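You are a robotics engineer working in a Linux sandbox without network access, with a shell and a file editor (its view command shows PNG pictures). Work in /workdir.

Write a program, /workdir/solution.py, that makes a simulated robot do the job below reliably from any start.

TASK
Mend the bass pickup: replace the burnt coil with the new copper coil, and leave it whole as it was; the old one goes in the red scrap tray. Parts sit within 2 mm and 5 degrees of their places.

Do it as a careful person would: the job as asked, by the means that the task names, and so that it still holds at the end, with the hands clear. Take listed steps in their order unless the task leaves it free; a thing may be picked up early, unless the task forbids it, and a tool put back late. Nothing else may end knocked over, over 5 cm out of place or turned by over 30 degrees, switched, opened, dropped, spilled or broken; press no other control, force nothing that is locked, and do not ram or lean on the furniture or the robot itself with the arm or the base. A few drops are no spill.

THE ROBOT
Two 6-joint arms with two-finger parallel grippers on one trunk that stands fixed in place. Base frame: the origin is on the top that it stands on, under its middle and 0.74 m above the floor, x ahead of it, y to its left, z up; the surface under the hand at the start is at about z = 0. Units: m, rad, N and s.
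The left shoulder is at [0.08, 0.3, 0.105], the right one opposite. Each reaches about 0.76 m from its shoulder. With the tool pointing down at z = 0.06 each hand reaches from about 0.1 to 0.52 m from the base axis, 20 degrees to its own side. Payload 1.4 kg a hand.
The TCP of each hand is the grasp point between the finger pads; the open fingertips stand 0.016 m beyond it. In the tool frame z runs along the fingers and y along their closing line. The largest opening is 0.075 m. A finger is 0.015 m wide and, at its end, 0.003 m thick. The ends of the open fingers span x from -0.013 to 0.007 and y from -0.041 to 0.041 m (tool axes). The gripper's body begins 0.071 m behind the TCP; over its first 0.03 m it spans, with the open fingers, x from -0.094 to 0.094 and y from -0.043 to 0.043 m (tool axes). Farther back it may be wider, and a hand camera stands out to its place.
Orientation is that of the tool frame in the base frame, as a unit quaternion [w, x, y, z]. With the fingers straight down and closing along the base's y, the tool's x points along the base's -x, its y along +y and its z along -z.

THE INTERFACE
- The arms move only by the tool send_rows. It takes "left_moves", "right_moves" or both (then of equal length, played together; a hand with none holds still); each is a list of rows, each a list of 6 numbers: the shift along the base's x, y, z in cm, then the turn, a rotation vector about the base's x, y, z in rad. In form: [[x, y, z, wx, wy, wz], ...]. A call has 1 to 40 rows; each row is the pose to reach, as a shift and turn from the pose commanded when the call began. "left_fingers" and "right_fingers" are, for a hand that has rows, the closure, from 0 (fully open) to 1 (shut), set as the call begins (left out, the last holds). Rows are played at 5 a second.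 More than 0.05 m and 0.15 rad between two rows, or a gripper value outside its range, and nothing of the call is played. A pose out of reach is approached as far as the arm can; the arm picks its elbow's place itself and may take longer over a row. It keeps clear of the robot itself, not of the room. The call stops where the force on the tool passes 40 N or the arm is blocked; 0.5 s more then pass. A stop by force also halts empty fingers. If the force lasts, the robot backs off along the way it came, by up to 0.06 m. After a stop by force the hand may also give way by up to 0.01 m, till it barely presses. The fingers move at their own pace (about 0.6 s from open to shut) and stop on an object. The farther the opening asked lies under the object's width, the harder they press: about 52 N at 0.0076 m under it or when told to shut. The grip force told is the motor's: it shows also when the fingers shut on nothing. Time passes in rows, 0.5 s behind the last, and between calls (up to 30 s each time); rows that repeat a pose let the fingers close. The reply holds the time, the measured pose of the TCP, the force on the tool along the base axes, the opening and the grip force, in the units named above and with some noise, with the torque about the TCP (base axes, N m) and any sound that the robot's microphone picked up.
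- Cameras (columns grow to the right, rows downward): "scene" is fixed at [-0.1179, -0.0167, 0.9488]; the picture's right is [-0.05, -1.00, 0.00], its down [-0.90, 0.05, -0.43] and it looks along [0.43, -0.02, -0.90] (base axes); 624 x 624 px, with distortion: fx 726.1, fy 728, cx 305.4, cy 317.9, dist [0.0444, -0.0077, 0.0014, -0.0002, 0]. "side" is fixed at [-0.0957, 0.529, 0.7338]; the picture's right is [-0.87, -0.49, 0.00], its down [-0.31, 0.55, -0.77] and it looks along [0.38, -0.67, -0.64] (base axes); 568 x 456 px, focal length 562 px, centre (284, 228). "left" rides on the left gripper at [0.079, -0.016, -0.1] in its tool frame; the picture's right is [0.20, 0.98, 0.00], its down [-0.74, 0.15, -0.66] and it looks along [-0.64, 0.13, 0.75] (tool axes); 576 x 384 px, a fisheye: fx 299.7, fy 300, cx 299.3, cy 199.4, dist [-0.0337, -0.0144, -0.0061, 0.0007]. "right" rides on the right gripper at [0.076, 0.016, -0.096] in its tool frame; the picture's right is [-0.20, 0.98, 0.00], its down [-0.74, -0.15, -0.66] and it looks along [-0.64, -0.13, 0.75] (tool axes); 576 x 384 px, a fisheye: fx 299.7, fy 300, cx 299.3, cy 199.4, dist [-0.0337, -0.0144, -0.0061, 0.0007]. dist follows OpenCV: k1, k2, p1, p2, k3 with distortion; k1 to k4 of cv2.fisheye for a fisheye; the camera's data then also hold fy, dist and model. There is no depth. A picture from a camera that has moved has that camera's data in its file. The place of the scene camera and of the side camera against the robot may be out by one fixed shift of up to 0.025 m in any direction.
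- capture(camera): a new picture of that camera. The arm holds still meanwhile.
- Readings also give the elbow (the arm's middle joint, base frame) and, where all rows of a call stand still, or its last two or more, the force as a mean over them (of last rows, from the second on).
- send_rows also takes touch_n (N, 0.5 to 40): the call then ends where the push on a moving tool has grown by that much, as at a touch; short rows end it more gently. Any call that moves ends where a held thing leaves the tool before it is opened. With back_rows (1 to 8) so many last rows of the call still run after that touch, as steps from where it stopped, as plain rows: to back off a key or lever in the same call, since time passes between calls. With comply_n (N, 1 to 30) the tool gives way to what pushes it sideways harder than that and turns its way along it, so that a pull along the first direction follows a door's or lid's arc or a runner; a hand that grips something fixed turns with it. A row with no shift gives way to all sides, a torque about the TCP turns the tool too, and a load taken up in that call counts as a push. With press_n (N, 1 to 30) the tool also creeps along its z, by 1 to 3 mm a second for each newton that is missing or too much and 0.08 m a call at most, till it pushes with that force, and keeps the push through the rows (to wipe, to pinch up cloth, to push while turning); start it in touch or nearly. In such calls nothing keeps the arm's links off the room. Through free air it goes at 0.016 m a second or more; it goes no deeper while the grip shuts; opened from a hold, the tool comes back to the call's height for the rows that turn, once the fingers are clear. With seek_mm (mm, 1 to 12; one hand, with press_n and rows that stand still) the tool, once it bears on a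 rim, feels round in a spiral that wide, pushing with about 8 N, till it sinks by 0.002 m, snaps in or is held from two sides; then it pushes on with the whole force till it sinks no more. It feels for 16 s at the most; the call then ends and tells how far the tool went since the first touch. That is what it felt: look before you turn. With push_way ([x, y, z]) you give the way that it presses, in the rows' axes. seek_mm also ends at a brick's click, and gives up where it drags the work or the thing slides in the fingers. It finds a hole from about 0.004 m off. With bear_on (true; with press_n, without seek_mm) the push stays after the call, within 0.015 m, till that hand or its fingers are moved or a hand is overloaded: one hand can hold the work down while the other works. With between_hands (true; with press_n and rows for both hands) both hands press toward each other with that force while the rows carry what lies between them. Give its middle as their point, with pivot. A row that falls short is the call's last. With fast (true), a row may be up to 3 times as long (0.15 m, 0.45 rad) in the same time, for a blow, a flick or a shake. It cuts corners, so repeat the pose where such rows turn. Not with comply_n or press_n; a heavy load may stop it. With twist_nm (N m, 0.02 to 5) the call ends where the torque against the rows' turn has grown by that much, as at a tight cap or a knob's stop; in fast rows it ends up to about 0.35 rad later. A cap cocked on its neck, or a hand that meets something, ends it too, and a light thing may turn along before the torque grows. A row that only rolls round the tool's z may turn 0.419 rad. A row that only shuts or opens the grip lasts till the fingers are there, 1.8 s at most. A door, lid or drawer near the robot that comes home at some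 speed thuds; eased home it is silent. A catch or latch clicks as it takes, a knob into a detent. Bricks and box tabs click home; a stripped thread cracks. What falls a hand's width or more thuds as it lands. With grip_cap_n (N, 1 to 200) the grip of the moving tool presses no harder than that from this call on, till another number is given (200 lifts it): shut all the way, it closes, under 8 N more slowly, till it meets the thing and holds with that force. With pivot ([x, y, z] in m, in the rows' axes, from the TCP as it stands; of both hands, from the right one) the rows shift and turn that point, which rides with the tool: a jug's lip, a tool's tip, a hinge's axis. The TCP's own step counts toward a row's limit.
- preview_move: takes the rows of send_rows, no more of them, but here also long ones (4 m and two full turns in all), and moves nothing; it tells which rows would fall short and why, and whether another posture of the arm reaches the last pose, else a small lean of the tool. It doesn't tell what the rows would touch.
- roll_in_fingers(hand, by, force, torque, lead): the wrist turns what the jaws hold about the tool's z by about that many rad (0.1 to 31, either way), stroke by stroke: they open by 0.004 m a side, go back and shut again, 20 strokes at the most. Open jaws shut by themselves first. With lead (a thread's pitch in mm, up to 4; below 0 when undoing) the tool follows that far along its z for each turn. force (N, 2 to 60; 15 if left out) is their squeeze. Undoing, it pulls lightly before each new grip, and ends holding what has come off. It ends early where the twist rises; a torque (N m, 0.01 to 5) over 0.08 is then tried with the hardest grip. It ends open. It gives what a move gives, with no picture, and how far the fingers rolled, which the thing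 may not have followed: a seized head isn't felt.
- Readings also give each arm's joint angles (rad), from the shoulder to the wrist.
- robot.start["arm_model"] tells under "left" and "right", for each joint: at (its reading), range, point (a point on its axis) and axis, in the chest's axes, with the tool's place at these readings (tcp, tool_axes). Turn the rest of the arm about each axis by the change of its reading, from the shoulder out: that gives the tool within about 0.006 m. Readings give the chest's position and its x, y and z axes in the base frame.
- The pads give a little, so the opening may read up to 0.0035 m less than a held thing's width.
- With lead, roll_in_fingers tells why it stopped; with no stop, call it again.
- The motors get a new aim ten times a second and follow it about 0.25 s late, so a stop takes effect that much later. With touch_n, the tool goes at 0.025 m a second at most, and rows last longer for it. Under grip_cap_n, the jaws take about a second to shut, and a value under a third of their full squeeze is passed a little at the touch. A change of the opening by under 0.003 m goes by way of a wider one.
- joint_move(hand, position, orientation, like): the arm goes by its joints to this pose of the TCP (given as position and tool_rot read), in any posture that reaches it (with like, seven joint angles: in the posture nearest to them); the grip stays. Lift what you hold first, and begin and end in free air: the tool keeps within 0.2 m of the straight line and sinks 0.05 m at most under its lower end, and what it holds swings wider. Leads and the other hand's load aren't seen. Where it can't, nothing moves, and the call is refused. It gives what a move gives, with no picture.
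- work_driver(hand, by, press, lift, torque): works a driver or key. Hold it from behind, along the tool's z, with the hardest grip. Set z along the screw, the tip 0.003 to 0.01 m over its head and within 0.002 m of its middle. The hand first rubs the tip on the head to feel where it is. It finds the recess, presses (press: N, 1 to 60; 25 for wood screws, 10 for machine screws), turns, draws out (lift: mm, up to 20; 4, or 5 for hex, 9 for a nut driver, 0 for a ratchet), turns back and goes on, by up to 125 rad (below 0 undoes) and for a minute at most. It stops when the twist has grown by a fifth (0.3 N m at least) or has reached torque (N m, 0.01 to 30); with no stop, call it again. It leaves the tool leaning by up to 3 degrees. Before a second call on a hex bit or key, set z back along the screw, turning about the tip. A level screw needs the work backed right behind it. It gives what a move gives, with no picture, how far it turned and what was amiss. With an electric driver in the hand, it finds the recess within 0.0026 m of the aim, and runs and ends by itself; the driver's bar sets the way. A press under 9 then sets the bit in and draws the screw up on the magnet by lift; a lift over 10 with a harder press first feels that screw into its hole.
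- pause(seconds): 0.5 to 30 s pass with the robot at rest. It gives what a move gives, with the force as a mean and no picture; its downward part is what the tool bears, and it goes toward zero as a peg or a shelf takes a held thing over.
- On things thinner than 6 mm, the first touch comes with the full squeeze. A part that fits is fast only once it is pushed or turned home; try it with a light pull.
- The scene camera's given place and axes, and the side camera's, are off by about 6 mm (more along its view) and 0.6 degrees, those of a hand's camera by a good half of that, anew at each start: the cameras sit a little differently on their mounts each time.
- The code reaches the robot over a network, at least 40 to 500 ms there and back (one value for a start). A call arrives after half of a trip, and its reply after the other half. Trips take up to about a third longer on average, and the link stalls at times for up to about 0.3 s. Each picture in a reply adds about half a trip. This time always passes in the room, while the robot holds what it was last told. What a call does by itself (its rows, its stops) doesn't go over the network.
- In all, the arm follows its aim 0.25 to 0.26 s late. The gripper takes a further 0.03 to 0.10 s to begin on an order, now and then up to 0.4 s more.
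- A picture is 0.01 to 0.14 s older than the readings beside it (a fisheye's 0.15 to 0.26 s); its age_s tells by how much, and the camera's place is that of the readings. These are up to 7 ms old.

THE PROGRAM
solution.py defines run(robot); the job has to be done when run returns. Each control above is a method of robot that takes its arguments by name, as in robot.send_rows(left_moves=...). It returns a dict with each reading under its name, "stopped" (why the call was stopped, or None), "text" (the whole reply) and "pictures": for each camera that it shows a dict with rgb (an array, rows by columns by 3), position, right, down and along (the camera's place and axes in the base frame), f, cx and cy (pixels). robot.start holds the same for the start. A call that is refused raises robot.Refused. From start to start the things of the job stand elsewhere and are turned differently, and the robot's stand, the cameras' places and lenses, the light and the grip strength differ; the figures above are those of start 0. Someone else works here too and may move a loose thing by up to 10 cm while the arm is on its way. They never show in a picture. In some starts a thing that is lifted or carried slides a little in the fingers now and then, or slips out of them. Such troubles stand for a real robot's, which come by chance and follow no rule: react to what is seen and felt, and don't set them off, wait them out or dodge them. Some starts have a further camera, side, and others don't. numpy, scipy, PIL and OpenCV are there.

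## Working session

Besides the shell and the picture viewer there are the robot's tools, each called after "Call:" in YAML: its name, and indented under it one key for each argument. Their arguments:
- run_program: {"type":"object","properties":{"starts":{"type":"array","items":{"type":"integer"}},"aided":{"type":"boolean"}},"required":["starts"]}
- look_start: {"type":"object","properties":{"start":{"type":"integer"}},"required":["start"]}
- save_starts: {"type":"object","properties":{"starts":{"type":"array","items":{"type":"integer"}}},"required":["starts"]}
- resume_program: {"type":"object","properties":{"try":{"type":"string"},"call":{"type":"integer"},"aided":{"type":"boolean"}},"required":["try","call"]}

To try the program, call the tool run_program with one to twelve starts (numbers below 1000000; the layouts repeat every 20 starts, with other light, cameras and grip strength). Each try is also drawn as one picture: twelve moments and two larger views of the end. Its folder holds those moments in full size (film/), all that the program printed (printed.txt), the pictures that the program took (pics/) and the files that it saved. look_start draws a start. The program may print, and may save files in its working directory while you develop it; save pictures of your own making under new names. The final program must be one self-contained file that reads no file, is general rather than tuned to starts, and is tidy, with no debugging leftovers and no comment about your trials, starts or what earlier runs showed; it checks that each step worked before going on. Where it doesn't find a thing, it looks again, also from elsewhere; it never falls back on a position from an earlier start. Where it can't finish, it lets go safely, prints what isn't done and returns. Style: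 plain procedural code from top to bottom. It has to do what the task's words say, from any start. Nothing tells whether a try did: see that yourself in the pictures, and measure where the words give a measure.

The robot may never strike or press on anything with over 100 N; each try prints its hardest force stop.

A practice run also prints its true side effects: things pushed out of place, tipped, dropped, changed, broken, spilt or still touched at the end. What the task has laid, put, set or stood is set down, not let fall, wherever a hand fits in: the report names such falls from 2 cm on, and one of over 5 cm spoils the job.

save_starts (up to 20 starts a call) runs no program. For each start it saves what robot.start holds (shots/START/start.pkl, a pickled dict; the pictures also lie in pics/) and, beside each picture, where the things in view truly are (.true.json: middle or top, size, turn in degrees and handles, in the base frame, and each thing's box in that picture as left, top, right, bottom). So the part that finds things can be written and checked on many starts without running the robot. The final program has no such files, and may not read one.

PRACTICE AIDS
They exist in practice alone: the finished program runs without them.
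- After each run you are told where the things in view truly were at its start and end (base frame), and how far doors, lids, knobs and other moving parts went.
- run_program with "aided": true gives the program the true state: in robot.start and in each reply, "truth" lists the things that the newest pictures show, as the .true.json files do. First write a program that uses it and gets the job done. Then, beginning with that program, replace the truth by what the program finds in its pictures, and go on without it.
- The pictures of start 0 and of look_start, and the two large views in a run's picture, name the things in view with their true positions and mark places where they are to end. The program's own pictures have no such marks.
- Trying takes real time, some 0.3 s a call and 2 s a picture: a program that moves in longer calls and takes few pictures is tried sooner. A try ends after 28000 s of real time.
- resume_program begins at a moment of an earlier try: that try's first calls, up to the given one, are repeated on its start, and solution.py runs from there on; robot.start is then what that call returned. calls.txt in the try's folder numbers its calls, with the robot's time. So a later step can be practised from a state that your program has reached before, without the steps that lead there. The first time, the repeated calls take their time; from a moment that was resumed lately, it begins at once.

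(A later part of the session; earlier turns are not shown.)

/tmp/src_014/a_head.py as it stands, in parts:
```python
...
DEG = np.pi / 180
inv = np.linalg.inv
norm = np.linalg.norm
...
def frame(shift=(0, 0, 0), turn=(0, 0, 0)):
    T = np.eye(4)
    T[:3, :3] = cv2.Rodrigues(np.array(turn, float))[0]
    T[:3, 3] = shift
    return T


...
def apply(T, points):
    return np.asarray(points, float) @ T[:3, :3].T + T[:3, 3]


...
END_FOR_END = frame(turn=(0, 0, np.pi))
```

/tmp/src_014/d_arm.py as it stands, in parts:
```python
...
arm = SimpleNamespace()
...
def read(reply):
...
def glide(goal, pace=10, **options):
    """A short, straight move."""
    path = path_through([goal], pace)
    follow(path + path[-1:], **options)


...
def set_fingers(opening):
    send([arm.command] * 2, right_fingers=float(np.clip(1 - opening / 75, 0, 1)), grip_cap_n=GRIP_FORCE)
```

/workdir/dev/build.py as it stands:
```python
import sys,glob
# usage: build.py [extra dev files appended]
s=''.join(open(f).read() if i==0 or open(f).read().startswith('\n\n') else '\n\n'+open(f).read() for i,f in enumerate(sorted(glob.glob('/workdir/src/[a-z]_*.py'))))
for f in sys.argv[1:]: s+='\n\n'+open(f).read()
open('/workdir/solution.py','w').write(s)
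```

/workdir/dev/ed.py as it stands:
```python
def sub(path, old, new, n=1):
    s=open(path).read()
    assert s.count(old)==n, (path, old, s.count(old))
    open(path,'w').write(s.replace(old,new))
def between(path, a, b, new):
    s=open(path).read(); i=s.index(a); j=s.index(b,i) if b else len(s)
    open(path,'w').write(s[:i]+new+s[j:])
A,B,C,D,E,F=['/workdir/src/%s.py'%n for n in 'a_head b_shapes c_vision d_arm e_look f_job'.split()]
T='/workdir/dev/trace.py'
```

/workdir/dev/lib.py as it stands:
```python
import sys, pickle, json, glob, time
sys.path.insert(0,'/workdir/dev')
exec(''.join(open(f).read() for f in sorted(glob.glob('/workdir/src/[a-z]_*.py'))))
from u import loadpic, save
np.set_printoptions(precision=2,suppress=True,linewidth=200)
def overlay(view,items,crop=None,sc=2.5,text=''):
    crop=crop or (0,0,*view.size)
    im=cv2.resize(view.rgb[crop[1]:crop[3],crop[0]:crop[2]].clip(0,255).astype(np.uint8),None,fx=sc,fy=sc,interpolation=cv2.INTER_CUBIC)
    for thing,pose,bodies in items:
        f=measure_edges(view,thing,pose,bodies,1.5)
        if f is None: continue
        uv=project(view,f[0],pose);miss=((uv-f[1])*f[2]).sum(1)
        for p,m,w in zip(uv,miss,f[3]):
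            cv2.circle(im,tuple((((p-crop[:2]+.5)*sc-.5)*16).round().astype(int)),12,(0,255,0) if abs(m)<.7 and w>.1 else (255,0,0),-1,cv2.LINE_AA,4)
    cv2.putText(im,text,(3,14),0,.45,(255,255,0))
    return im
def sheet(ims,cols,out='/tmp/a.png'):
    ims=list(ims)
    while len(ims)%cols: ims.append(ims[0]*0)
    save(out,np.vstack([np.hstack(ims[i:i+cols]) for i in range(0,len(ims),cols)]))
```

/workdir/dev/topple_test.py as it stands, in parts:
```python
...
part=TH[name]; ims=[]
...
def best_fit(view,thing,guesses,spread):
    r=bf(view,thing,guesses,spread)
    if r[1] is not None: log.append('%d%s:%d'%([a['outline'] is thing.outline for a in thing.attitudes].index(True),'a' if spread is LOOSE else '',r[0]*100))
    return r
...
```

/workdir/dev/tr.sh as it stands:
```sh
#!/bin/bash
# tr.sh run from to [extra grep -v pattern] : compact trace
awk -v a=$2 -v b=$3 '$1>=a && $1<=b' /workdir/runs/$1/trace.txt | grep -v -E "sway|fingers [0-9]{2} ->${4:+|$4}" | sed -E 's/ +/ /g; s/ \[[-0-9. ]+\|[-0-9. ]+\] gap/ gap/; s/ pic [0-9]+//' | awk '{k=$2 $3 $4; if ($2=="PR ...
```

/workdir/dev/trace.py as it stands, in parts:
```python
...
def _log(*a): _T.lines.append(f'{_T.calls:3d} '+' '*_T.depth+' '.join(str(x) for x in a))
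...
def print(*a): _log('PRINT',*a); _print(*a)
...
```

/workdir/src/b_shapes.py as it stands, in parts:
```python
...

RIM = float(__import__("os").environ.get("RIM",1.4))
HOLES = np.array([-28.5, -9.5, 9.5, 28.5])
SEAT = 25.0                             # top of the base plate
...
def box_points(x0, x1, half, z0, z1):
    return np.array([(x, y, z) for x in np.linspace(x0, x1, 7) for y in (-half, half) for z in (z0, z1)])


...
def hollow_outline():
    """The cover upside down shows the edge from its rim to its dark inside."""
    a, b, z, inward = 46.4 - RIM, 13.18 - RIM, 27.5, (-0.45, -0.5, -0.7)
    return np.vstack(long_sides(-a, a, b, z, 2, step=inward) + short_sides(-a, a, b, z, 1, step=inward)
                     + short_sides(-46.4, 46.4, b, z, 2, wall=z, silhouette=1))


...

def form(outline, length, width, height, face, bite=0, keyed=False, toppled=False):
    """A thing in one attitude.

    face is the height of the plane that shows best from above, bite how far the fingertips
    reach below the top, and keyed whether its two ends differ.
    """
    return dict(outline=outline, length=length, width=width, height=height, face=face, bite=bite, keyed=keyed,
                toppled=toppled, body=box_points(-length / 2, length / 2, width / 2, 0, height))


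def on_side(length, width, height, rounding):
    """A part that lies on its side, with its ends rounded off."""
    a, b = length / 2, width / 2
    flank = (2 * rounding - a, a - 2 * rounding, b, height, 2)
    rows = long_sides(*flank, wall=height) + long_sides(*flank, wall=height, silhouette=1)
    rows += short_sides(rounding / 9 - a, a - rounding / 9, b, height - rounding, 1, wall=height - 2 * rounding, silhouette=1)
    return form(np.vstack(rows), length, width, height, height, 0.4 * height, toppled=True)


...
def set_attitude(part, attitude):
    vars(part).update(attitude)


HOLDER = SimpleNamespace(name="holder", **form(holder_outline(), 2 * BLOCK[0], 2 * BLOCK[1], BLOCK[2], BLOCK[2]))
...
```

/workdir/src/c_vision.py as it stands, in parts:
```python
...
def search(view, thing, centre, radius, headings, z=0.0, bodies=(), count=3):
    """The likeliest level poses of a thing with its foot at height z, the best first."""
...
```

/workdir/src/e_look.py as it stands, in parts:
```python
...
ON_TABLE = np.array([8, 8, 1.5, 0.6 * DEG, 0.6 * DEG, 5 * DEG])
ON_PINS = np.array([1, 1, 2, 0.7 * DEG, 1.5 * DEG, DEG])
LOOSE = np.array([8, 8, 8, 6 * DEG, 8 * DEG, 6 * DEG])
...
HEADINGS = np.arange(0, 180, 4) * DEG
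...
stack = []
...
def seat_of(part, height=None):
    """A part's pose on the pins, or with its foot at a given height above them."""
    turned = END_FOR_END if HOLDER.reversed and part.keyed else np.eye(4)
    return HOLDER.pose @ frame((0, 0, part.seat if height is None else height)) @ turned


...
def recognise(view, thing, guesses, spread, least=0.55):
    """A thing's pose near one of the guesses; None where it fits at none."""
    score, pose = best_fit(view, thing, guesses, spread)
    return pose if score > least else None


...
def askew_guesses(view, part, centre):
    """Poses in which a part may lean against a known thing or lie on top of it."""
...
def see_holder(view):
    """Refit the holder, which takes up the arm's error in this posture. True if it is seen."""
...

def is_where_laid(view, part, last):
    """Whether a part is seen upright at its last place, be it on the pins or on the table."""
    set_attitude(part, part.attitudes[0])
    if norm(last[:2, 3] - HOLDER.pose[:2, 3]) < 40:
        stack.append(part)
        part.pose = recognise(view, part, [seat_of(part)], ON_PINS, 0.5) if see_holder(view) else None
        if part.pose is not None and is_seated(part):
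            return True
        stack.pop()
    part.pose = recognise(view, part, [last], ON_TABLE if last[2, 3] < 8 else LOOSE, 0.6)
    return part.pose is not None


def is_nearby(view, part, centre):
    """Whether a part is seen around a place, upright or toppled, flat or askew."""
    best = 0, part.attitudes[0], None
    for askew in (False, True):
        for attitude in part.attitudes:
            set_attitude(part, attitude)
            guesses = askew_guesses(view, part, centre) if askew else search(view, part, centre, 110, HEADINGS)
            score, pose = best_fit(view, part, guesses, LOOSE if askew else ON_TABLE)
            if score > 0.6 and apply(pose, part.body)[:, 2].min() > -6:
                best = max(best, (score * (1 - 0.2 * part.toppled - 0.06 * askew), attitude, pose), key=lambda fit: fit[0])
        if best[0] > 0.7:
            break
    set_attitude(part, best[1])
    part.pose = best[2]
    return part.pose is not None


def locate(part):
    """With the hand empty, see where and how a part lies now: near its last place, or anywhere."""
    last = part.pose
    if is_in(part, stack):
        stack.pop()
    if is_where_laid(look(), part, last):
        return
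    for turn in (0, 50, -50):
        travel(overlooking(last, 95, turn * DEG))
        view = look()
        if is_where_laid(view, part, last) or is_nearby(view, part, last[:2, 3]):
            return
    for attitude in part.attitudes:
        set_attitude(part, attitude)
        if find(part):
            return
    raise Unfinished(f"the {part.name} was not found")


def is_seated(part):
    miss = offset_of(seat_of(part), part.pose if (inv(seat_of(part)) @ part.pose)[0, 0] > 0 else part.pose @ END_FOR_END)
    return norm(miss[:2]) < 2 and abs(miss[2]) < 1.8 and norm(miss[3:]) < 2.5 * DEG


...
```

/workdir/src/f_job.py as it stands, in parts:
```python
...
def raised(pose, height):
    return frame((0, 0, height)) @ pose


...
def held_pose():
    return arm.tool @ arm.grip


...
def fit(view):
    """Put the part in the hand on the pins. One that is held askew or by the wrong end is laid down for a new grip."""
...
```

```bash
cd /workdir && cat > /tmp/e.py <<'EOF'
exec(open('dev/ed.py').read())
sub(B,'RIM = float(__import__("os").environ.get("RIM",1.4))\n','')
sub(B,'46.4 - RIM, 13.18 - RIM, 27.5','44.6, 11.4, 27.5')
between(B,'def form','def on_side','''def form(outline, length, width, height, face, bite=0, keyed=False, toppled=False, trust=1):
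    """A thing in one attitude.

    face is the height of the plane that shows best from above, bite how far the fingertips reach
    below the top, keyed whether its two ends differ, and trust how telling a fit of the outline is.
    """
    return dict(outline=outline, length=length, width=width, height=height, face=face, bite=bite, keyed=keyed,
                toppled=toppled, trust=trust, body=box_points(-length / 2, length / 2, width / 2, 0, height))


''')
sub(B,'0.4 * height, toppled=True)','0.4 * height, toppled=True, trust=0.8)')
sub(E,'score * (1 - 0.2 * part.toppled - 0.06 * askew)','score * (part.trust - 0.06 * askew)')
EOF
python3 /tmp/e.py
cat > dev/scores.py <<'EOF'
# distribution of fit scores by context in traces
import sys,re,glob,collections,numpy as np
d=collections.defaultdict(list)
for pat in sys.argv[1:]:
  for run in glob.glob('/workdir/runs/'+pat):
    ctx=[]
    for l in open(run+'/trace.txt'):
        m=re.match(r' *(\d+) ( *)(.*)',l)
        if not m: continue
        depth=len(m[2]);t=m[3]
        if t.startswith('> '): ctx=ctx[:depth]+[t.split()[1]]
        m2=re.match(r'see ([a-z *]+?) pic (\d+) (None|\(.*?\)) (\S+)?',t)
        if m2 and depth>0 and m2[4]:
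            s=list(map(int,m2[4].split('/'))) if re.match(r'[\d/]+$',m2[4]) else None
            if not s: continue
            held='grip[' in t
            sc=max(s[:-1])*(1 if held else s[-1]/100)
            d[(m2[1],ctx[depth-1],'held' if held else 'pins' if 'rel[' in t else '')].append((sc,run[-11:]+':'+m2[2]))
for k,v in sorted(d.items()):
    v.sort();s=[x[0] for x in v]
    print('%-34s n%3d'%(' '.join(k),len(v)),'min %3.0f p10 %3.0f med %3.0f'%(s[0],np.percentile(s,10),np.median(s)),[(round(a),b) for a,b in v[:2] if a<65])
EOF
python3 dev/scores.py '015_start9' '015_start1[23679]' '013_start[2457]' 013_start11 014_start6
```

```text
burnt coil locate                  n 12 min  64 p10  66 med  74 [(64, '015_start12:85')]
burnt coil take pins               n 12 min  58 p10  62 med  66 [(58, '013_start11:71'), (62, '/015_start9:73')]
copper coil find                   n 24 min  72 p10  78 med  90 []
copper coil locate                 n  4 min  78 p10  79 med  82 []
copper coil locate pins            n 13 min  67 p10  69 med  80 []
copper coil take                   n 16 min  65 p10  72 med  82 []
copper coil take pins              n  1 min  84 p10  84 med  84 []
cover locate                       n 12 min  79 p10  80 med  89 []
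cover locate pins                  n 12 min  86 p10  87 med  91 []
cover take                         n 12 min  79 p10  83 med  88 []
cover take pins                    n 12 min  84 p10  88 med  89 []
holder calibrate                   n 71 min  56 p10  78 med  97 [(56, '/013_start7:13')]
holder find                        n 24 min  53 p10  76 med  97 [(53, '/013_start4:3')]
holder fit                         n 49 min  71 p10  79 med  90 []
holder line_up                     n153 min  86 p10  92 med  95 []
holder locate                      n 49 min  87 p10  92 med  95 []
holder take                        n 49 min  86 p10  92 med  96 []
scrap tray find                    n 33 min   0 p10   0 med  86 [(0, '/013_start2:16'), (0, '/013_start4:16')]
scrap tray scrap                   n 12 min  87 p10  92 med  94 []
steel screen locate                n 14 min  57 p10  61 med  68 [(57, '/013_start7:111'), (60, '013_start11:68')]
steel screen locate pins           n 12 min  74 p10  78 med  83 []
steel screen take                  n 16 min   5 p10  40 med  68 [(5, '015_start12:112'), (24, '/013_start7:110')]
steel screen take pins             n 12 min  77 p10  77 med  86 []
white coil locate                  n 12 min  78 p10  80 med  88 []
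white coil locate pins             n 12 min  87 p10  88 med  92 []
white coil take                    n 14 min   0 p10  76 med  87 [(0, '/015_start9:136')]
white coil take pins               n 12 min  87 p10  88 med  92 []
```

```bash
cd /workdir && cat > /tmp/e.py <<'EOF'
exec(open('dev/ed.py').read())
sub(B,'trust=0.8','trust=0.7')
between(E,'def is_where_laid','def locate','''def is_lying(view, part, guess, spread, least):
    """Whether a part is seen in any attitude near the poses that guess() gives. It takes the one that fits best."""
    fits = [(least, part.attitudes[0], None)]
    for attitude in part.attitudes:
        set_attitude(part, attitude)
        score, pose = best_fit(view, part, guess(), spread)
        if pose is not None and apply(pose, part.body)[:, 2].min() > -6:
            fits.append((score * part.trust, attitude, pose))
    _, attitude, part.pose = max(fits, key=lambda fit: fit[0])
    set_attitude(part, attitude)
    return part.pose is not None


def is_where_laid(view, part, last):
    """Whether a part is seen at its last place, be it on the pins or on the table."""
    if norm(last[:2, 3] - HOLDER.pose[:2, 3]) < 40:
        set_attitude(part, part.attitudes[0])
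        stack.append(part)
        part.pose = recognise(view, part, [seat_of(part)], ON_PINS, 0.5) if see_holder(view) else None
        if part.pose is not None and is_seated(part):
            return True
        stack.pop()
    return is_lying(view, part, lambda: [last], ON_TABLE if last[2, 3] < 8 else LOOSE, 0.58)


def is_nearby(view, part, centre):
    """Whether a part is seen around a place, flat on the table or askew."""
    return (is_lying(view, part, lambda: search(view, part, centre, 110, HEADINGS), ON_TABLE, 0.58)
            or is_lying(view, part, lambda: askew_guesses(view, part, centre), LOOSE, 0.52))


''')
EOF
python3 /tmp/e.py; N=4 python3 dev/topple_test.py cover 014_start14 014_start18 015_start14 | sed 's/np.float64//; s/array//'; N=6 python3 dev/topple_test.py "white coil" 013_start6 014_start15 015_start15 | sed 's/np.float64//; s/array//';  N=6 python3 dev/topple_test.py "copper coil" 014_start14 | sed 's/np.float64//; s/array//'; N=6 python3 dev/topple_test.py "burnt coil" 015_start15 | sed 's/np.float64//; s/array//'
```

```text
014_start14 39 true [ 201. -144.   14.] 180 | 0:54 1:68 2:90 | (([ 204.7, -142. ,    1.7]), (0.8), 26.4) 1.4s
014_start14 41 true [ 201. -144.   14.] 180 | 0:39 1:51 2:69 | (([ 206. , -144.2,    0.5]), (0.1), 26.4) 1.5s
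014_start14 43 true [ 201. -144.   14.] 180 | 0:50 1:44 2:92 | (([ 206.5, -144.5,    0.3]), (0.5), 26.4) 1.3s
014_start14 45 true [ 201. -144.   14.] 180 | 0:41 1:66 2:92 | (([ 205.1, -145.3,   -0.5]), (0.6), 26.4) 1.2s
014_start18 37 true [ 375. -122.   14.] 180 | 0:35 1:58 2:93 | (([ 361.9, -129.1,   -0.5]), (0.4), 26.4) 1.2s
014_start18 39 true [ 375. -122.   14.] 180 | 0:32 1:35 2:97 | (([ 361. , -129.3,   -0.5]), (0.4), 26.4) 1.1s
014_start18 41 true [ 375. -122.   14.] 180 | 0:59 1:66 2:89 | (([ 360.3, -128.4,   -2.2]), (0.1), 26.4) 1.0s
014_start18 45 true [ 375. -122.   14.] 180 | 0:66 1:44 2:77 | (([ 360.6, -126.2,   -0.3]), (0.0), 26.4) 1.0s
015_start14 38 true [ 201. -127.   14.] 180 | 0:50 1:71 2:94 | (([ 204.5, -126.2,    1.4]), (0.7), 26.4) 0.9s
015_start14 40 true [ 201. -127.   14.] 180 | 0:42 1:53 2:73 | (([ 205.1, -128.8,    0.1]), (0.1), 26.4) 1.0s
015_start14 42 true [ 201. -127.   14.] 180 | 0:44 1:57 2:83 | (([ 205.5, -129. ,    0.2]), (0.6), 26.4) 0.9s
015_start14 44 true [ 201. -127.   14.] 180 | 0:31 1:86 2:90 | (([ 204.2, -129.3,   -1. ]), (0.6), 26.4) 0.9s
/013_start6 49 true [ 393. -170.    9.] 90 | 0:25 1:96 | (([ 405.2, -170.6,   -1.9]), (0.4), 13) 0.6s
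/013_start6 51 true [ 393. -170.    9.] 90 | 0:35 1:99 | (([ 405.8, -171.7,   -3.3]), (0.9), 13) 0.6s
/013_start6 53 true [ 393. -170.    9.] 90 | 0:35 1:56 0a:56 1a:98 | (([ 406. , -175.6,    2. ]), (11.1), 13) 4.7s
/013_start6 55 true [ 393. -170.    9.] 90 | 0:30 1:86 | (([ 408.1, -166.8,    1.9]), (0.2), 13) 0.8s
/013_start6 58 true [ 393. -170.    9.] 90 | 0:24 1:76 0a:43 1a:97 | (([ 409.2, -174.8,    0.8]), (11.9), 13) 5.9s
/013_start6 63 true [ 393. -170.    9.] 90 | 0:32 1:82 0a:44 1a:97 | (([ 408.8, -174.7,   -0.7]), (12.3), 13) 4.3s
014_start15 64 true [ 212. -119.    9.] 90 | 0:36 1:97 | (([ 205.6, -120.4,   -0.9]), (0.9), 13) 0.6s
014_start15 66 true [ 212. -119.    9.] 90 | 0:32 1:92 | (([ 206.8, -120.3,   -1.2]), (0.4), 13) 0.6s
014_start15 68 true [ 212. -119.    9.] 90 | 0:27 1:69 0a:50 1a:77 | False 3.6s
014_start15 72 true [ 212. -119.    9.] 90 | 0:24 1:96 | (([ 206.3, -119.2,   -2. ]), (1.6), 13) 0.6s
014_start15 78 true [ 215. -142.    9.] 90 | 0:32 1:97 | (([ 208.8, -147. ,    4. ]), (0.1), 13) 0.6s
014_start15 80 true [ 215. -142.    9.] 90 | 0:32 1:86 | (([ 209.6, -144.9,    3.2]), (0.6), 13) 0.7s
015_start15 102 true [ 371. -121.   13.] 168 | 0:48 1:60 0a:81 1a:77 | (([ 367.1, -123.6,    4.4]), (11.2), 21) 5.0s
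015_start15 104 true [ 371. -121.   13.] 168 | 0:42 1:52 0a:77 1a:72 | (([ 367.7, -123.1,    4.3]), (11.5), 21) 5.4s
015_start15 106 true [ 371. -121.   13.] 168 | 0:14 1:24 0a:25 1a:63 | False 5.5s
015_start15 108 true [ 371. -121.   13.] 168 | 0:10 1:17 0a:16 1a:20 | False 5.1s
015_start15 113 true [ 371. -121.   13.] 168 | 0:47 1:49 0a:70 1a:71 | (([ 365.5, -123.5,    3.9]), (9.0), 21) 5.6s
015_start15 119 true [ 371. -121.   13.] 168 | 0:43 1:56 0a:77 1a:74 | False 6.5sTraceback (most recent call last):
  File "/workdir/dev/topple_test.py", line 25, in <module>
    sheet(ims,4)
    ~~~~~^^^^^^^
  File "<string>", line 20, in sheet
    return _nx.concatenate(arrs, 0, dtype=dtype, casting=casting)
           ~~~~~~~~~~~~~~~^^^^^^^^^^^^^^^^^^^^^^^^^^^^^^^^^^^^^^^
ValueError: need at least one array to concatenate
```

```bash
cd /workdir && W=170 dev/tr.sh 015_start15 56 235 "mount|see holder|choose_grip|> set_down| move " | head -110
```

```text
 58 see white coil (231.6 -122.3 20.7 h-80.2 t3.1) 76/62/100 true [238, -121, 29] -80.0 0
 62 fingers 0 -> 17.5
 64 see white coil (230.7 -123.7 59.5 h-80.1 t0.6) grip[0.19 0.17 -22.17 | -0.2 0.4 -0.1] true [236, -122, 66] -81.0 0
 64 > park view
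 66 see white coil (122.9 -115.6 11.7 h-80.1 t0.2) grip[0.39 0.07 -22.02 | 0.0 0.3 -0.2] true [130, -113, 18] -80.0 1
 70 < set_down True
 70 > locate white coil
 71 see white coil (123.9 -116.3 1.3 h-80.3 t0.4) 80/63/100 true [131, -114, 7] -80.0 0
 71 > bring steel screen park is_parked
 71 > take steel screen
 74 see steel screen (263.5 -117.6 34.5 h-90.1 t0.5) 84/100 rel[-0.38 0.62 35.21 | -0.3 0.4 0.1] true [269, -115, 39] -90.0 0
 78 fingers 0 -> 20.9
 80 see steel screen (261.6 -118.5 55.9 h-90.2 t0.4) rel[0.45 -1.26 56.57 | -0.5 -0.1 -0.1] grip[-0.94 0.11 -19.07 | 0.0 0.4 0.2] true [268, -116, 60] -90.0 1
 80 > park view
 80 INJECT steel screen (0, -30, 40) (0, 0, -30)
 84 fingers 0 -> 0.0
 85 > locate steel screen
 86 see steel screen None 31/0 true [211, -107, 4] -101.0 0
 86 see steel screen None 27/12 true [211, -107, 4] -101.0 0
 88 see steel screen None 29/0 true [211, -107, 4] -101.0 0
 88 see steel screen None 33/12 true [211, -107, 4] -101.0 0
 88 see steel screen (203.9 -109.0 -0.7 h78.3 t0.1) 79/100 28/100 25/99 true [211, -107, 4] -101.0 0
 88 see steel screen* (276.9 -226.0 0.1 h-0.2 t0.1) 61/98 61/94 55/99 true [211, -107, 4] -101.0 0
 88 see steel screen (203.9 -108.9 -0.9 h78.3 t0.2) 79/100 79/100 79/100 true [211, -107, 4] -101.0 0
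 88 see steel screen* (223.0 -144.4 0.4 h89.7 t18.2) 60/100 60/100 59/100 true [211, -107, 4] -101.0 0
 88 > bring burnt coil scrap is_scrapped
 88 > take burnt coil
 91 see burnt coil (262.9 -117.0 25.2 h90.3 t0.1) 68/69/100 rel[0.03 0.82 25.35 | -0.1 -0.1 0.1] true [269, -115, 31] -90.0 0
 94 fingers 0 -> 20.1
 96 see burnt coil (261.9 -116.0 55.0 h-90.0 t0.7) rel[-1.09 -0.13 55.13 | -0.5 0.5 -0.1] grip[-0.88 -0.18 -20.26 | -0.0 0.8 0.0] true [269, -115, 61] -90.0 0
 96 see burnt coil (262.1 -115.2 53.9 h-89.8 t1.5) rel[-1.83 0.11 54.07 | -0.5 1.3 0.1] grip[-1.62 0.06 -21.31 | -0.0 1.6 0.2] true [269, -115, 61] -90.0 0
 96 > scrap view
 96 INJECT burnt coil (10, 5, 58) (0, 0, 8)
100 fingers 0 -> 0.0
101 > locate burnt coil
102 see burnt coil None 34/33/42 true [371, -121, 13] 170.0 168
102 see burnt coil None 26/27/30 true [371, -121, 13] 170.0 168
104 see burnt coil None 37/36/36 true [371, -121, 13] 170.0 168
104 see burnt coil None 29/27/29 true [371, -121, 13] 170.0 168
104 see burnt coil (367.8 -121.9 0.6 h173.8 t0.1) 41/39/100 34/34/81 29/26/68 true [371, -121, 13] 170.0 168
104 see burnt coil* (366.7 -121.0 -1.3 h176.5 t0.4) 52/100 42/98 44/86 true [371, -121, 13] 170.0 168
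104 see burnt coil (355.3 -136.8 23.4 h177.2 t7.9) 57/55/100 55/39/99 54/41/99 true [371, -121, 13] 170.0 168
104 see burnt coil* (356.7 -129.0 16.6 h174.5 t12.3) 71/94 71/92 67/97 true [371, -121, 13] 170.0 168
106 see burnt coil None 14/16/61 true [371, -121, 13] 170.0 168
106 see burnt coil None 23/23/0 true [371, -121, 13] 170.0 168
106 see burnt coil None 31/31/51 29/23/52 41/40/0 true [371, -121, 13] 170.0 168
106 see burnt coil* None 50/55 47/52 48/47 true [371, -121, 13] 170.0 168
106 see burnt coil None 47/45/46 33/26/61 45/43/44 true [371, -121, 13] 170.0 168
106 see burnt coil* (248.0 -107.1 37.9 h89.4 t18.5) 72/61 70/61 69/61 true [371, -121, 13] 170.0 168
108 see burnt coil None 14/19/59 true [371, -121, 13] 170.0 168
108 see burnt coil None 25/24/0 true [371, -121, 13] 170.0 168
108 see burnt coil None 29/29/45 34/32/36 56/58/0 true [371, -121, 13] 170.0 168
108 see burnt coil* None 64/14 60/7 63/6 true [371, -121, 13] 170.0 168
108 see burnt coil None 49/49/49 50/46/44 51/48/42 true [371, -121, 13] 170.0 168
108 see burnt coil* (247.5 -126.3 30.6 h89.9 t28.1) 73/60 72/60 75/57 true [371, -121, 13] 170.0 168
108 > find burnt coil
109 see burnt coil None 26/25/99 24/24/99 15/16/88 true [371, -121, 13] 170.0 168
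111 see burnt coil (348.1 -134.4 17.9 h174.7 t1.5) 72/70/100 60/61/88 54/60/0 true [371, -121, 13] 170.0 168
113 see burnt coil (367.7 -124.3 0.2 h-10.5 t0.0) 43/43/100 46/42/84 33/35/84 true [371, -121, 13] 170.0 168
114 see burnt coil None 28/27/100 17/18/62 61/71/0 true [371, -121, 13] 170.0 168
116 see burnt coil (361.7 -128.3 1.8 h-12.4 t0.0) 33/34/96 20/20/100 14/10/100 true [371, -121, 13] 170.0 168
117 see burnt coil (365.2 -135.3 24.6 h170.9 t0.1) 66/58/100 24/20/73 61/71/0 true [371, -121, 13] 170.0 168
119 see burnt coil (367.8 -122.9 0.9 h-10.6 t0.0) 42/44/100 42/42/78 37/35/81 true [371, -121, 13] 170.0 168
121 see burnt coil (364.1 -127.8 9.5 h172.7 t0.4) 71/61/100 26/27/97 24/25/100 true [371, -121, 13] 170.0 168
123 see burnt coil (370.0 -123.1 -0.2 h-10.7 t0.1) 41/43/100 41/37/84 33/36/84 true [371, -121, 13] 170.0 168
124 see burnt coil (356.6 -134.4 40.2 h170.7 t0.9) 72/64/97 51/51/64 31/28/100 true [371, -121, 13] 170.0 168
126 see burnt coil (371.4 -125.3 0.2 h-11.1 t0.1) 46/46/100 39/39/79 34/34/84 true [371, -121, 13] 170.0 168
128 see burnt coil (365.3 -116.9 12.1 h167.2 t0.2) 56/47/100 37/35/57 52/61/26 true [371, -121, 13] 170.0 168
130 see burnt coil (365.9 -124.5 -0.0 h168.5 t0.1) 50/46/100 38/37/81 31/31/84 true [371, -121, 13] 170.0 168
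131 see burnt coil (358.4 -134.5 35.4 h170.9 t0.7) 75/68/100 26/27/99 62/71/0 true [371, -121, 13] 170.0 168
133 see burnt coil (368.4 -124.1 -0.2 h-10.9 t0.1) 43/46/100 43/41/81 35/35/84 true [371, -121, 13] 170.0 168
135 see burnt coil (357.4 -118.7 9.9 h169.3 t0.2) 53/50/100 44/45/91 39/39/82 true [371, -121, 13] 170.0 168
137 see burnt coil (369.8 -124.5 0.0 h168.8 t0.1) 43/42/100 38/38/83 38/35/81 true [371, -121, 13] 170.0 168
138 see burnt coil (359.6 -134.7 32.3 h170.8 t0.4) 71/70/100 25/25/100 61/71/0 true [371, -121, 13] 170.0 168
140 see burnt coil (366.3 -123.7 0.6 h169.2 t0.0) 48/46/100 41/42/79 36/36/84 true [371, -121, 13] 170.0 168
142 see burnt coil None 14/16/96 14/15/100 11/13/95 true [371, -121, 13] 170.0 168
143 see burnt coil (357.6 -134.5 38.0 h170.8 t0.9) 77/68/100 15/17/100 17/17/99 true [371, -121, 13] 170.0 168
145 see burnt coil (363.8 -122.6 0.5 h-10.4 t0.0) 50/51/100 42/40/79 32/36/88 true [371, -121, 13] 170.0 168
145 < find False
145 > find burnt coil
146 see burnt coil* (366.5 -140.5 11.6 h170.8 t0.9) 67/99 57/98 49/44 true [371, -121, 13] 170.0 168
148 see burnt coil* (365.3 -129.3 0.4 h169.4 t0.1) 55/95 52/85 45/81 true [371, -121, 13] 170.0 168
150 see burnt coil* (352.6 -132.1 13.9 h176.9 t1.6) 68/92 33/82 40/66 true [371, -121, 13] 170.0 168
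152 see burnt coil* (363.4 -129.5 0.1 h169.7 t0.0) 48/99 31/29 41/7 true [371, -121, 13] 170.0 168
153 see burnt coil* (470.9 -411.7 -4.2 h0.4 t0.0) 55/98 48/61 49/47 true [371, -121, 13] 170.0 168
155 see burnt coil* (283.3 -515.6 9.5 h0.6 t0.1) 56/86 51/86 53/65 true [371, -121, 13] 170.0 168
156 see burnt coil* (365.0 -140.4 18.9 h170.8 t0.9) 58/97 27/64 21/80 true [371, -121, 13] 170.0 168
158 see burnt coil* (365.7 -127.3 0.4 h169.8 t0.1) 55/97 47/89 55/0 true [371, -121, 13] 170.0 168
160 see burnt coil* (363.4 -132.4 3.3 h168.5 t0.2) 35/97 28/95 28/94 true [371, -121, 13] 170.0 168
161 see burnt coil* (362.5 -140.1 23.9 h170.9 t0.9) 58/99 48/80 27/79 true [371, -121, 13] 170.0 168
163 see burnt coil* (365.5 -127.0 0.2 h169.7 t0.0) 53/98 48/86 40/77 true [371, -121, 13] 170.0 168
165 see burnt coil* (362.9 -111.3 12.9 h166.6 t0.7) 60/98 26/61 53/20 true [371, -121, 13] 170.0 168
167 see burnt coil* (364.7 -127.2 -0.1 h168.1 t0.0) 50/98 49/86 43/76 true [371, -121, 13] 170.0 168
168 see burnt coil* (504.4 -409.4 2.1 h-0.2 t0.0) 52/98 48/94 29/89 true [371, -121, 13] 170.0 168
170 see burnt coil* (366.7 -117.3 -4.0 h169.9 t0.4) 51/100 55/83 50/78 true [371, -121, 13] 170.0 168
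172 see burnt coil* (367.1 -128.1 0.5 h168.6 t0.1) 69/96 57/86 56/76 true [371, -121, 13] 170.0 168
172 < find True
172 > take burnt coil
176 see burnt coil* (366.6 -128.0 0.8 h168.6 t0.3) 63/95 true [371, -121, 13] 170.0 168
180 fingers 0 -> 20.1
180 PRINT The burnt coil is not in the fingers.
181 > locate burnt coil
182 see burnt coil (366.1 -128.4 -0.2 h165.5 t0.3) 40/38/100 true [370, -124, 12] 167.0 168
184 see burnt coil (368.6 -126.7 0.3 h166.3 t0.3) 42/40/100 true [370, -124, 12] 167.0 168
184 see burnt coil (365.2 -125.8 0.0 h-13.8 t0.1) 41/44/100 37/38/84 39/39/81 true [370, -124, 12] 167.0 168
184 see burnt coil* (362.9 -129.3 0.9 h166.4 t0.2) 72/98 66/85 62/82 true [370, -124, 12] 167.0 168
184 see burnt coil (364.6 -123.1 3.3 h167.4 t17.7) 80/64/100 79/65/100 79/64/100 true [370, -124, 12] 167.0 168
184 see burnt coil* (365.0 -120.6 0.9 h167.5 t30.5) 81/99 72/99 72/97 true [370, -124, 12] 167.0 168
184 > take burnt coil
188 see burnt coil* (363.5 -130.7 1.4 h165.8 t0.3) 63/97 true [370, -124, 12] 167.0 168
```

```bash
cd /workdir && grep "see burnt" runs/015_start15/trace.txt | awk '$1>186' | cut -c1-150 | head -20; RAW=1 python3 dev/show.py 015_start15 3 2.2 200,70,400,290 91 96 113 176 188 196
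```

```text
188   see burnt coil* pic 188 (363.5 -130.7 1.4 h165.8 t0.3) 63/97  true [370, -124, 12] 167.0 168
194   see burnt coil pic 194 (363.7 -131.0 0.0 h-16.8 t0.3) 38/40/100  true [368, -128, 12] 165.0 169
196   see burnt coil pic 196 (363.7 -130.5 2.3 h163.9 t0.4) 40/40/100  true [368, -128, 12] 165.0 169
196   see burnt coil pic 196 (362.3 -130.3 0.2 h-16.4 t0.1) 37/40/100 41/36/81 32/33/84  true [368, -128, 12] 165.0 169
196   see burnt coil* pic 196 (359.5 -133.6 0.3 h163.9 t0.1) 67/96 67/85 54/10  true [368, -128, 12] 165.0 169
196   see burnt coil pic 196 (363.0 -128.0 2.8 h164.8 t17.3) 79/61/100 79/64/100 79/61/100  true [368, -128, 12] 165.0 169
196   see burnt coil* pic 196 (363.0 -123.0 4.3 h164.8 t37.8) 74/98 73/98 73/97  true [368, -128, 12] 165.0 169
198   see burnt coil pic 198 (361.2 -128.2 2.4 h167.5 t0.4) 62/58/100  true [368, -128, 12] 165.0 169
202   see burnt coil pic 202 None 30/25/96  true [368, -128, 12] 165.0 169
202   see burnt coil pic 202 (363.4 -131.8 -0.6 h-16.9 t0.0) 38/41/100 37/38/84 36/36/81  true [368, -128, 12] 165.0 169
203   see burnt coil pic 203 None 30/24/97  true [368, -128, 12] 165.0 169
205   see burnt coil pic 205 (359.1 -128.4 4.0 h163.9 t0.6) 49/48/100  true [368, -128, 12] 165.0 169
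205   see burnt coil pic 205 (360.7 -129.3 0.5 h-16.5 t0.1) 41/44/100 41/41/81 36/36/84  true [368, -128, 12] 165.0 169
205   see burnt coil* pic 205 (360.2 -133.2 0.4 h163.8 t0.2) 70/97 64/85 58/81  true [368, -128, 12] 165.0 169
205   see burnt coil pic 205 (362.1 -127.1 2.9 h164.7 t17.6) 80/62/100 79/63/100 79/65/100  true [368, -128, 12] 165.0 169
205   see burnt coil* pic 205 (361.3 -133.8 -2.8 h165.0 t9.3) 71/99 70/100 72/97  true [368, -128, 12] 165.0 169
209   see burnt coil pic 209 (362.1 -128.5 3.8 h164.2 t15.0) 83/71/100  true [368, -128, 12] 165.0 169
214   see burnt coil pic 214 (361.0 -129.3 42.7 h165.0 t6.9)   grip[0.06 0.09 -19.79 | -0.2 6.8 0.6] true [367, -129, 50] 165.0 172
214   see burnt coil pic 214 (361.6 -129.6 41.6 h165.3 t7.8)   grip[-0.64 0.22 -20.83 | -0.2 7.8 0.8] true [367, -129, 50] 165.0 172
218    see burnt coil pic 218 (273.1 -278.1 15.4 h179.3 t0.3)   grip[-0.55 0.14 -20.58 | -0.2 7.9 0.6] true [283, -275, 24] 179.0 176
```

View /tmp/a.png

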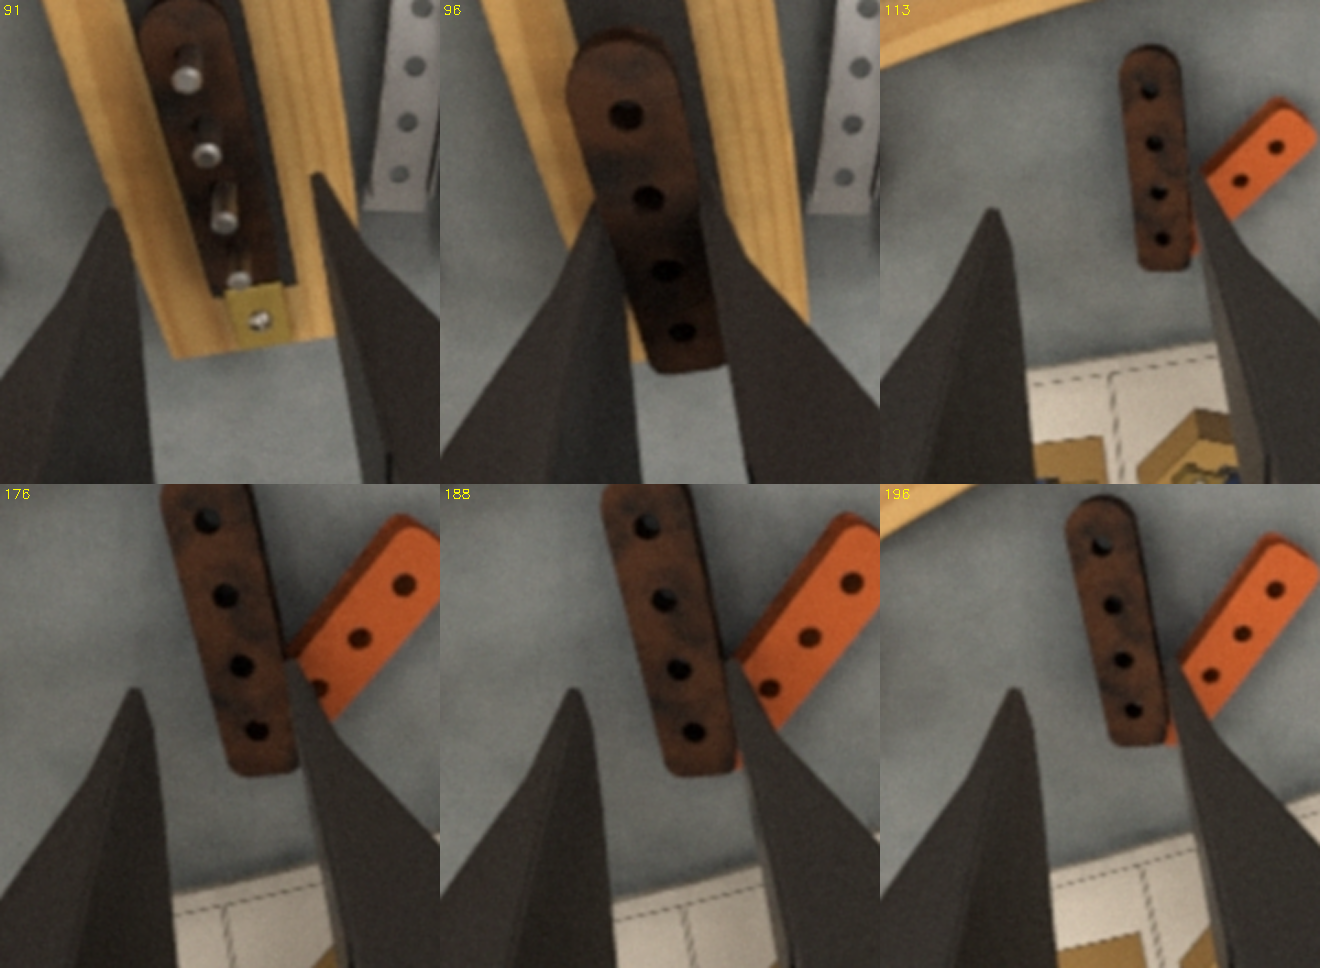

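```bash
cd /workdir && cat > dev/inject.py <<'EOF'
# dev only: own drops to test recoveries. _PLAN(robot) -> {part name: [travel number with that part, place, turn]}
_travel0=travel
_DROPS={}
def _drop(part,rel,turn):
    """carry the held part to a pose relative to the holder and open the fingers"""
    ends=END_FOR_END if arm.grip[0,0]<0 else np.eye(4)
    goal=HOLDER.pose@frame(rel,np.array(turn)*DEG)@ends
    _log('INJECT',part.name,np.round(rel),np.round(turn))
    _travel0(goal@inv(arm.grip))
    p=held_pose()
    set_fingers(part.width+6); glide(raised(arm.tool,15)); set_fingers(0)
    part.pose,arm.held=p,None
def travel(goal):
    d=_DROPS.get(arm.held.name) if arm.held is not None and not arm.held.toppled else None
    if d:
        d[0]-=1
        if d[0]==0: _drop(arm.held,*d[1:]); return False
    return _travel0(goal)
_run1=run
def run(robot):
    _DROPS.update(_PLAN(robot))
    _run1(robot)
EOF
cat > dev/plan.py <<'EOF'

def _PLAN(robot):
    rng=np.random.default_rng(int(robot.start['pictures']['scene']['rgb'][::40,::40].sum()))
    plan={}
    for name in ['cover','white coil','steel screen','copper coil']:
        y=rng.choice([-1,1])*rng.uniform(12,45)
        if rng.random()<0.7: plan[name]=[1 if name=='copper coil' else rng.integers(1,3),(rng.uniform(-20,20),y,np.clip(84-abs(y),38,59)),(0,0,rng.uniform(-15,15))]
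    return plan
EOF
python3 dev/build.py dev/trace.py dev/inject.py dev/plan.py && python3 -c "import solution"; cp -r src /tmp/src_016
```

```text
(no output)
```

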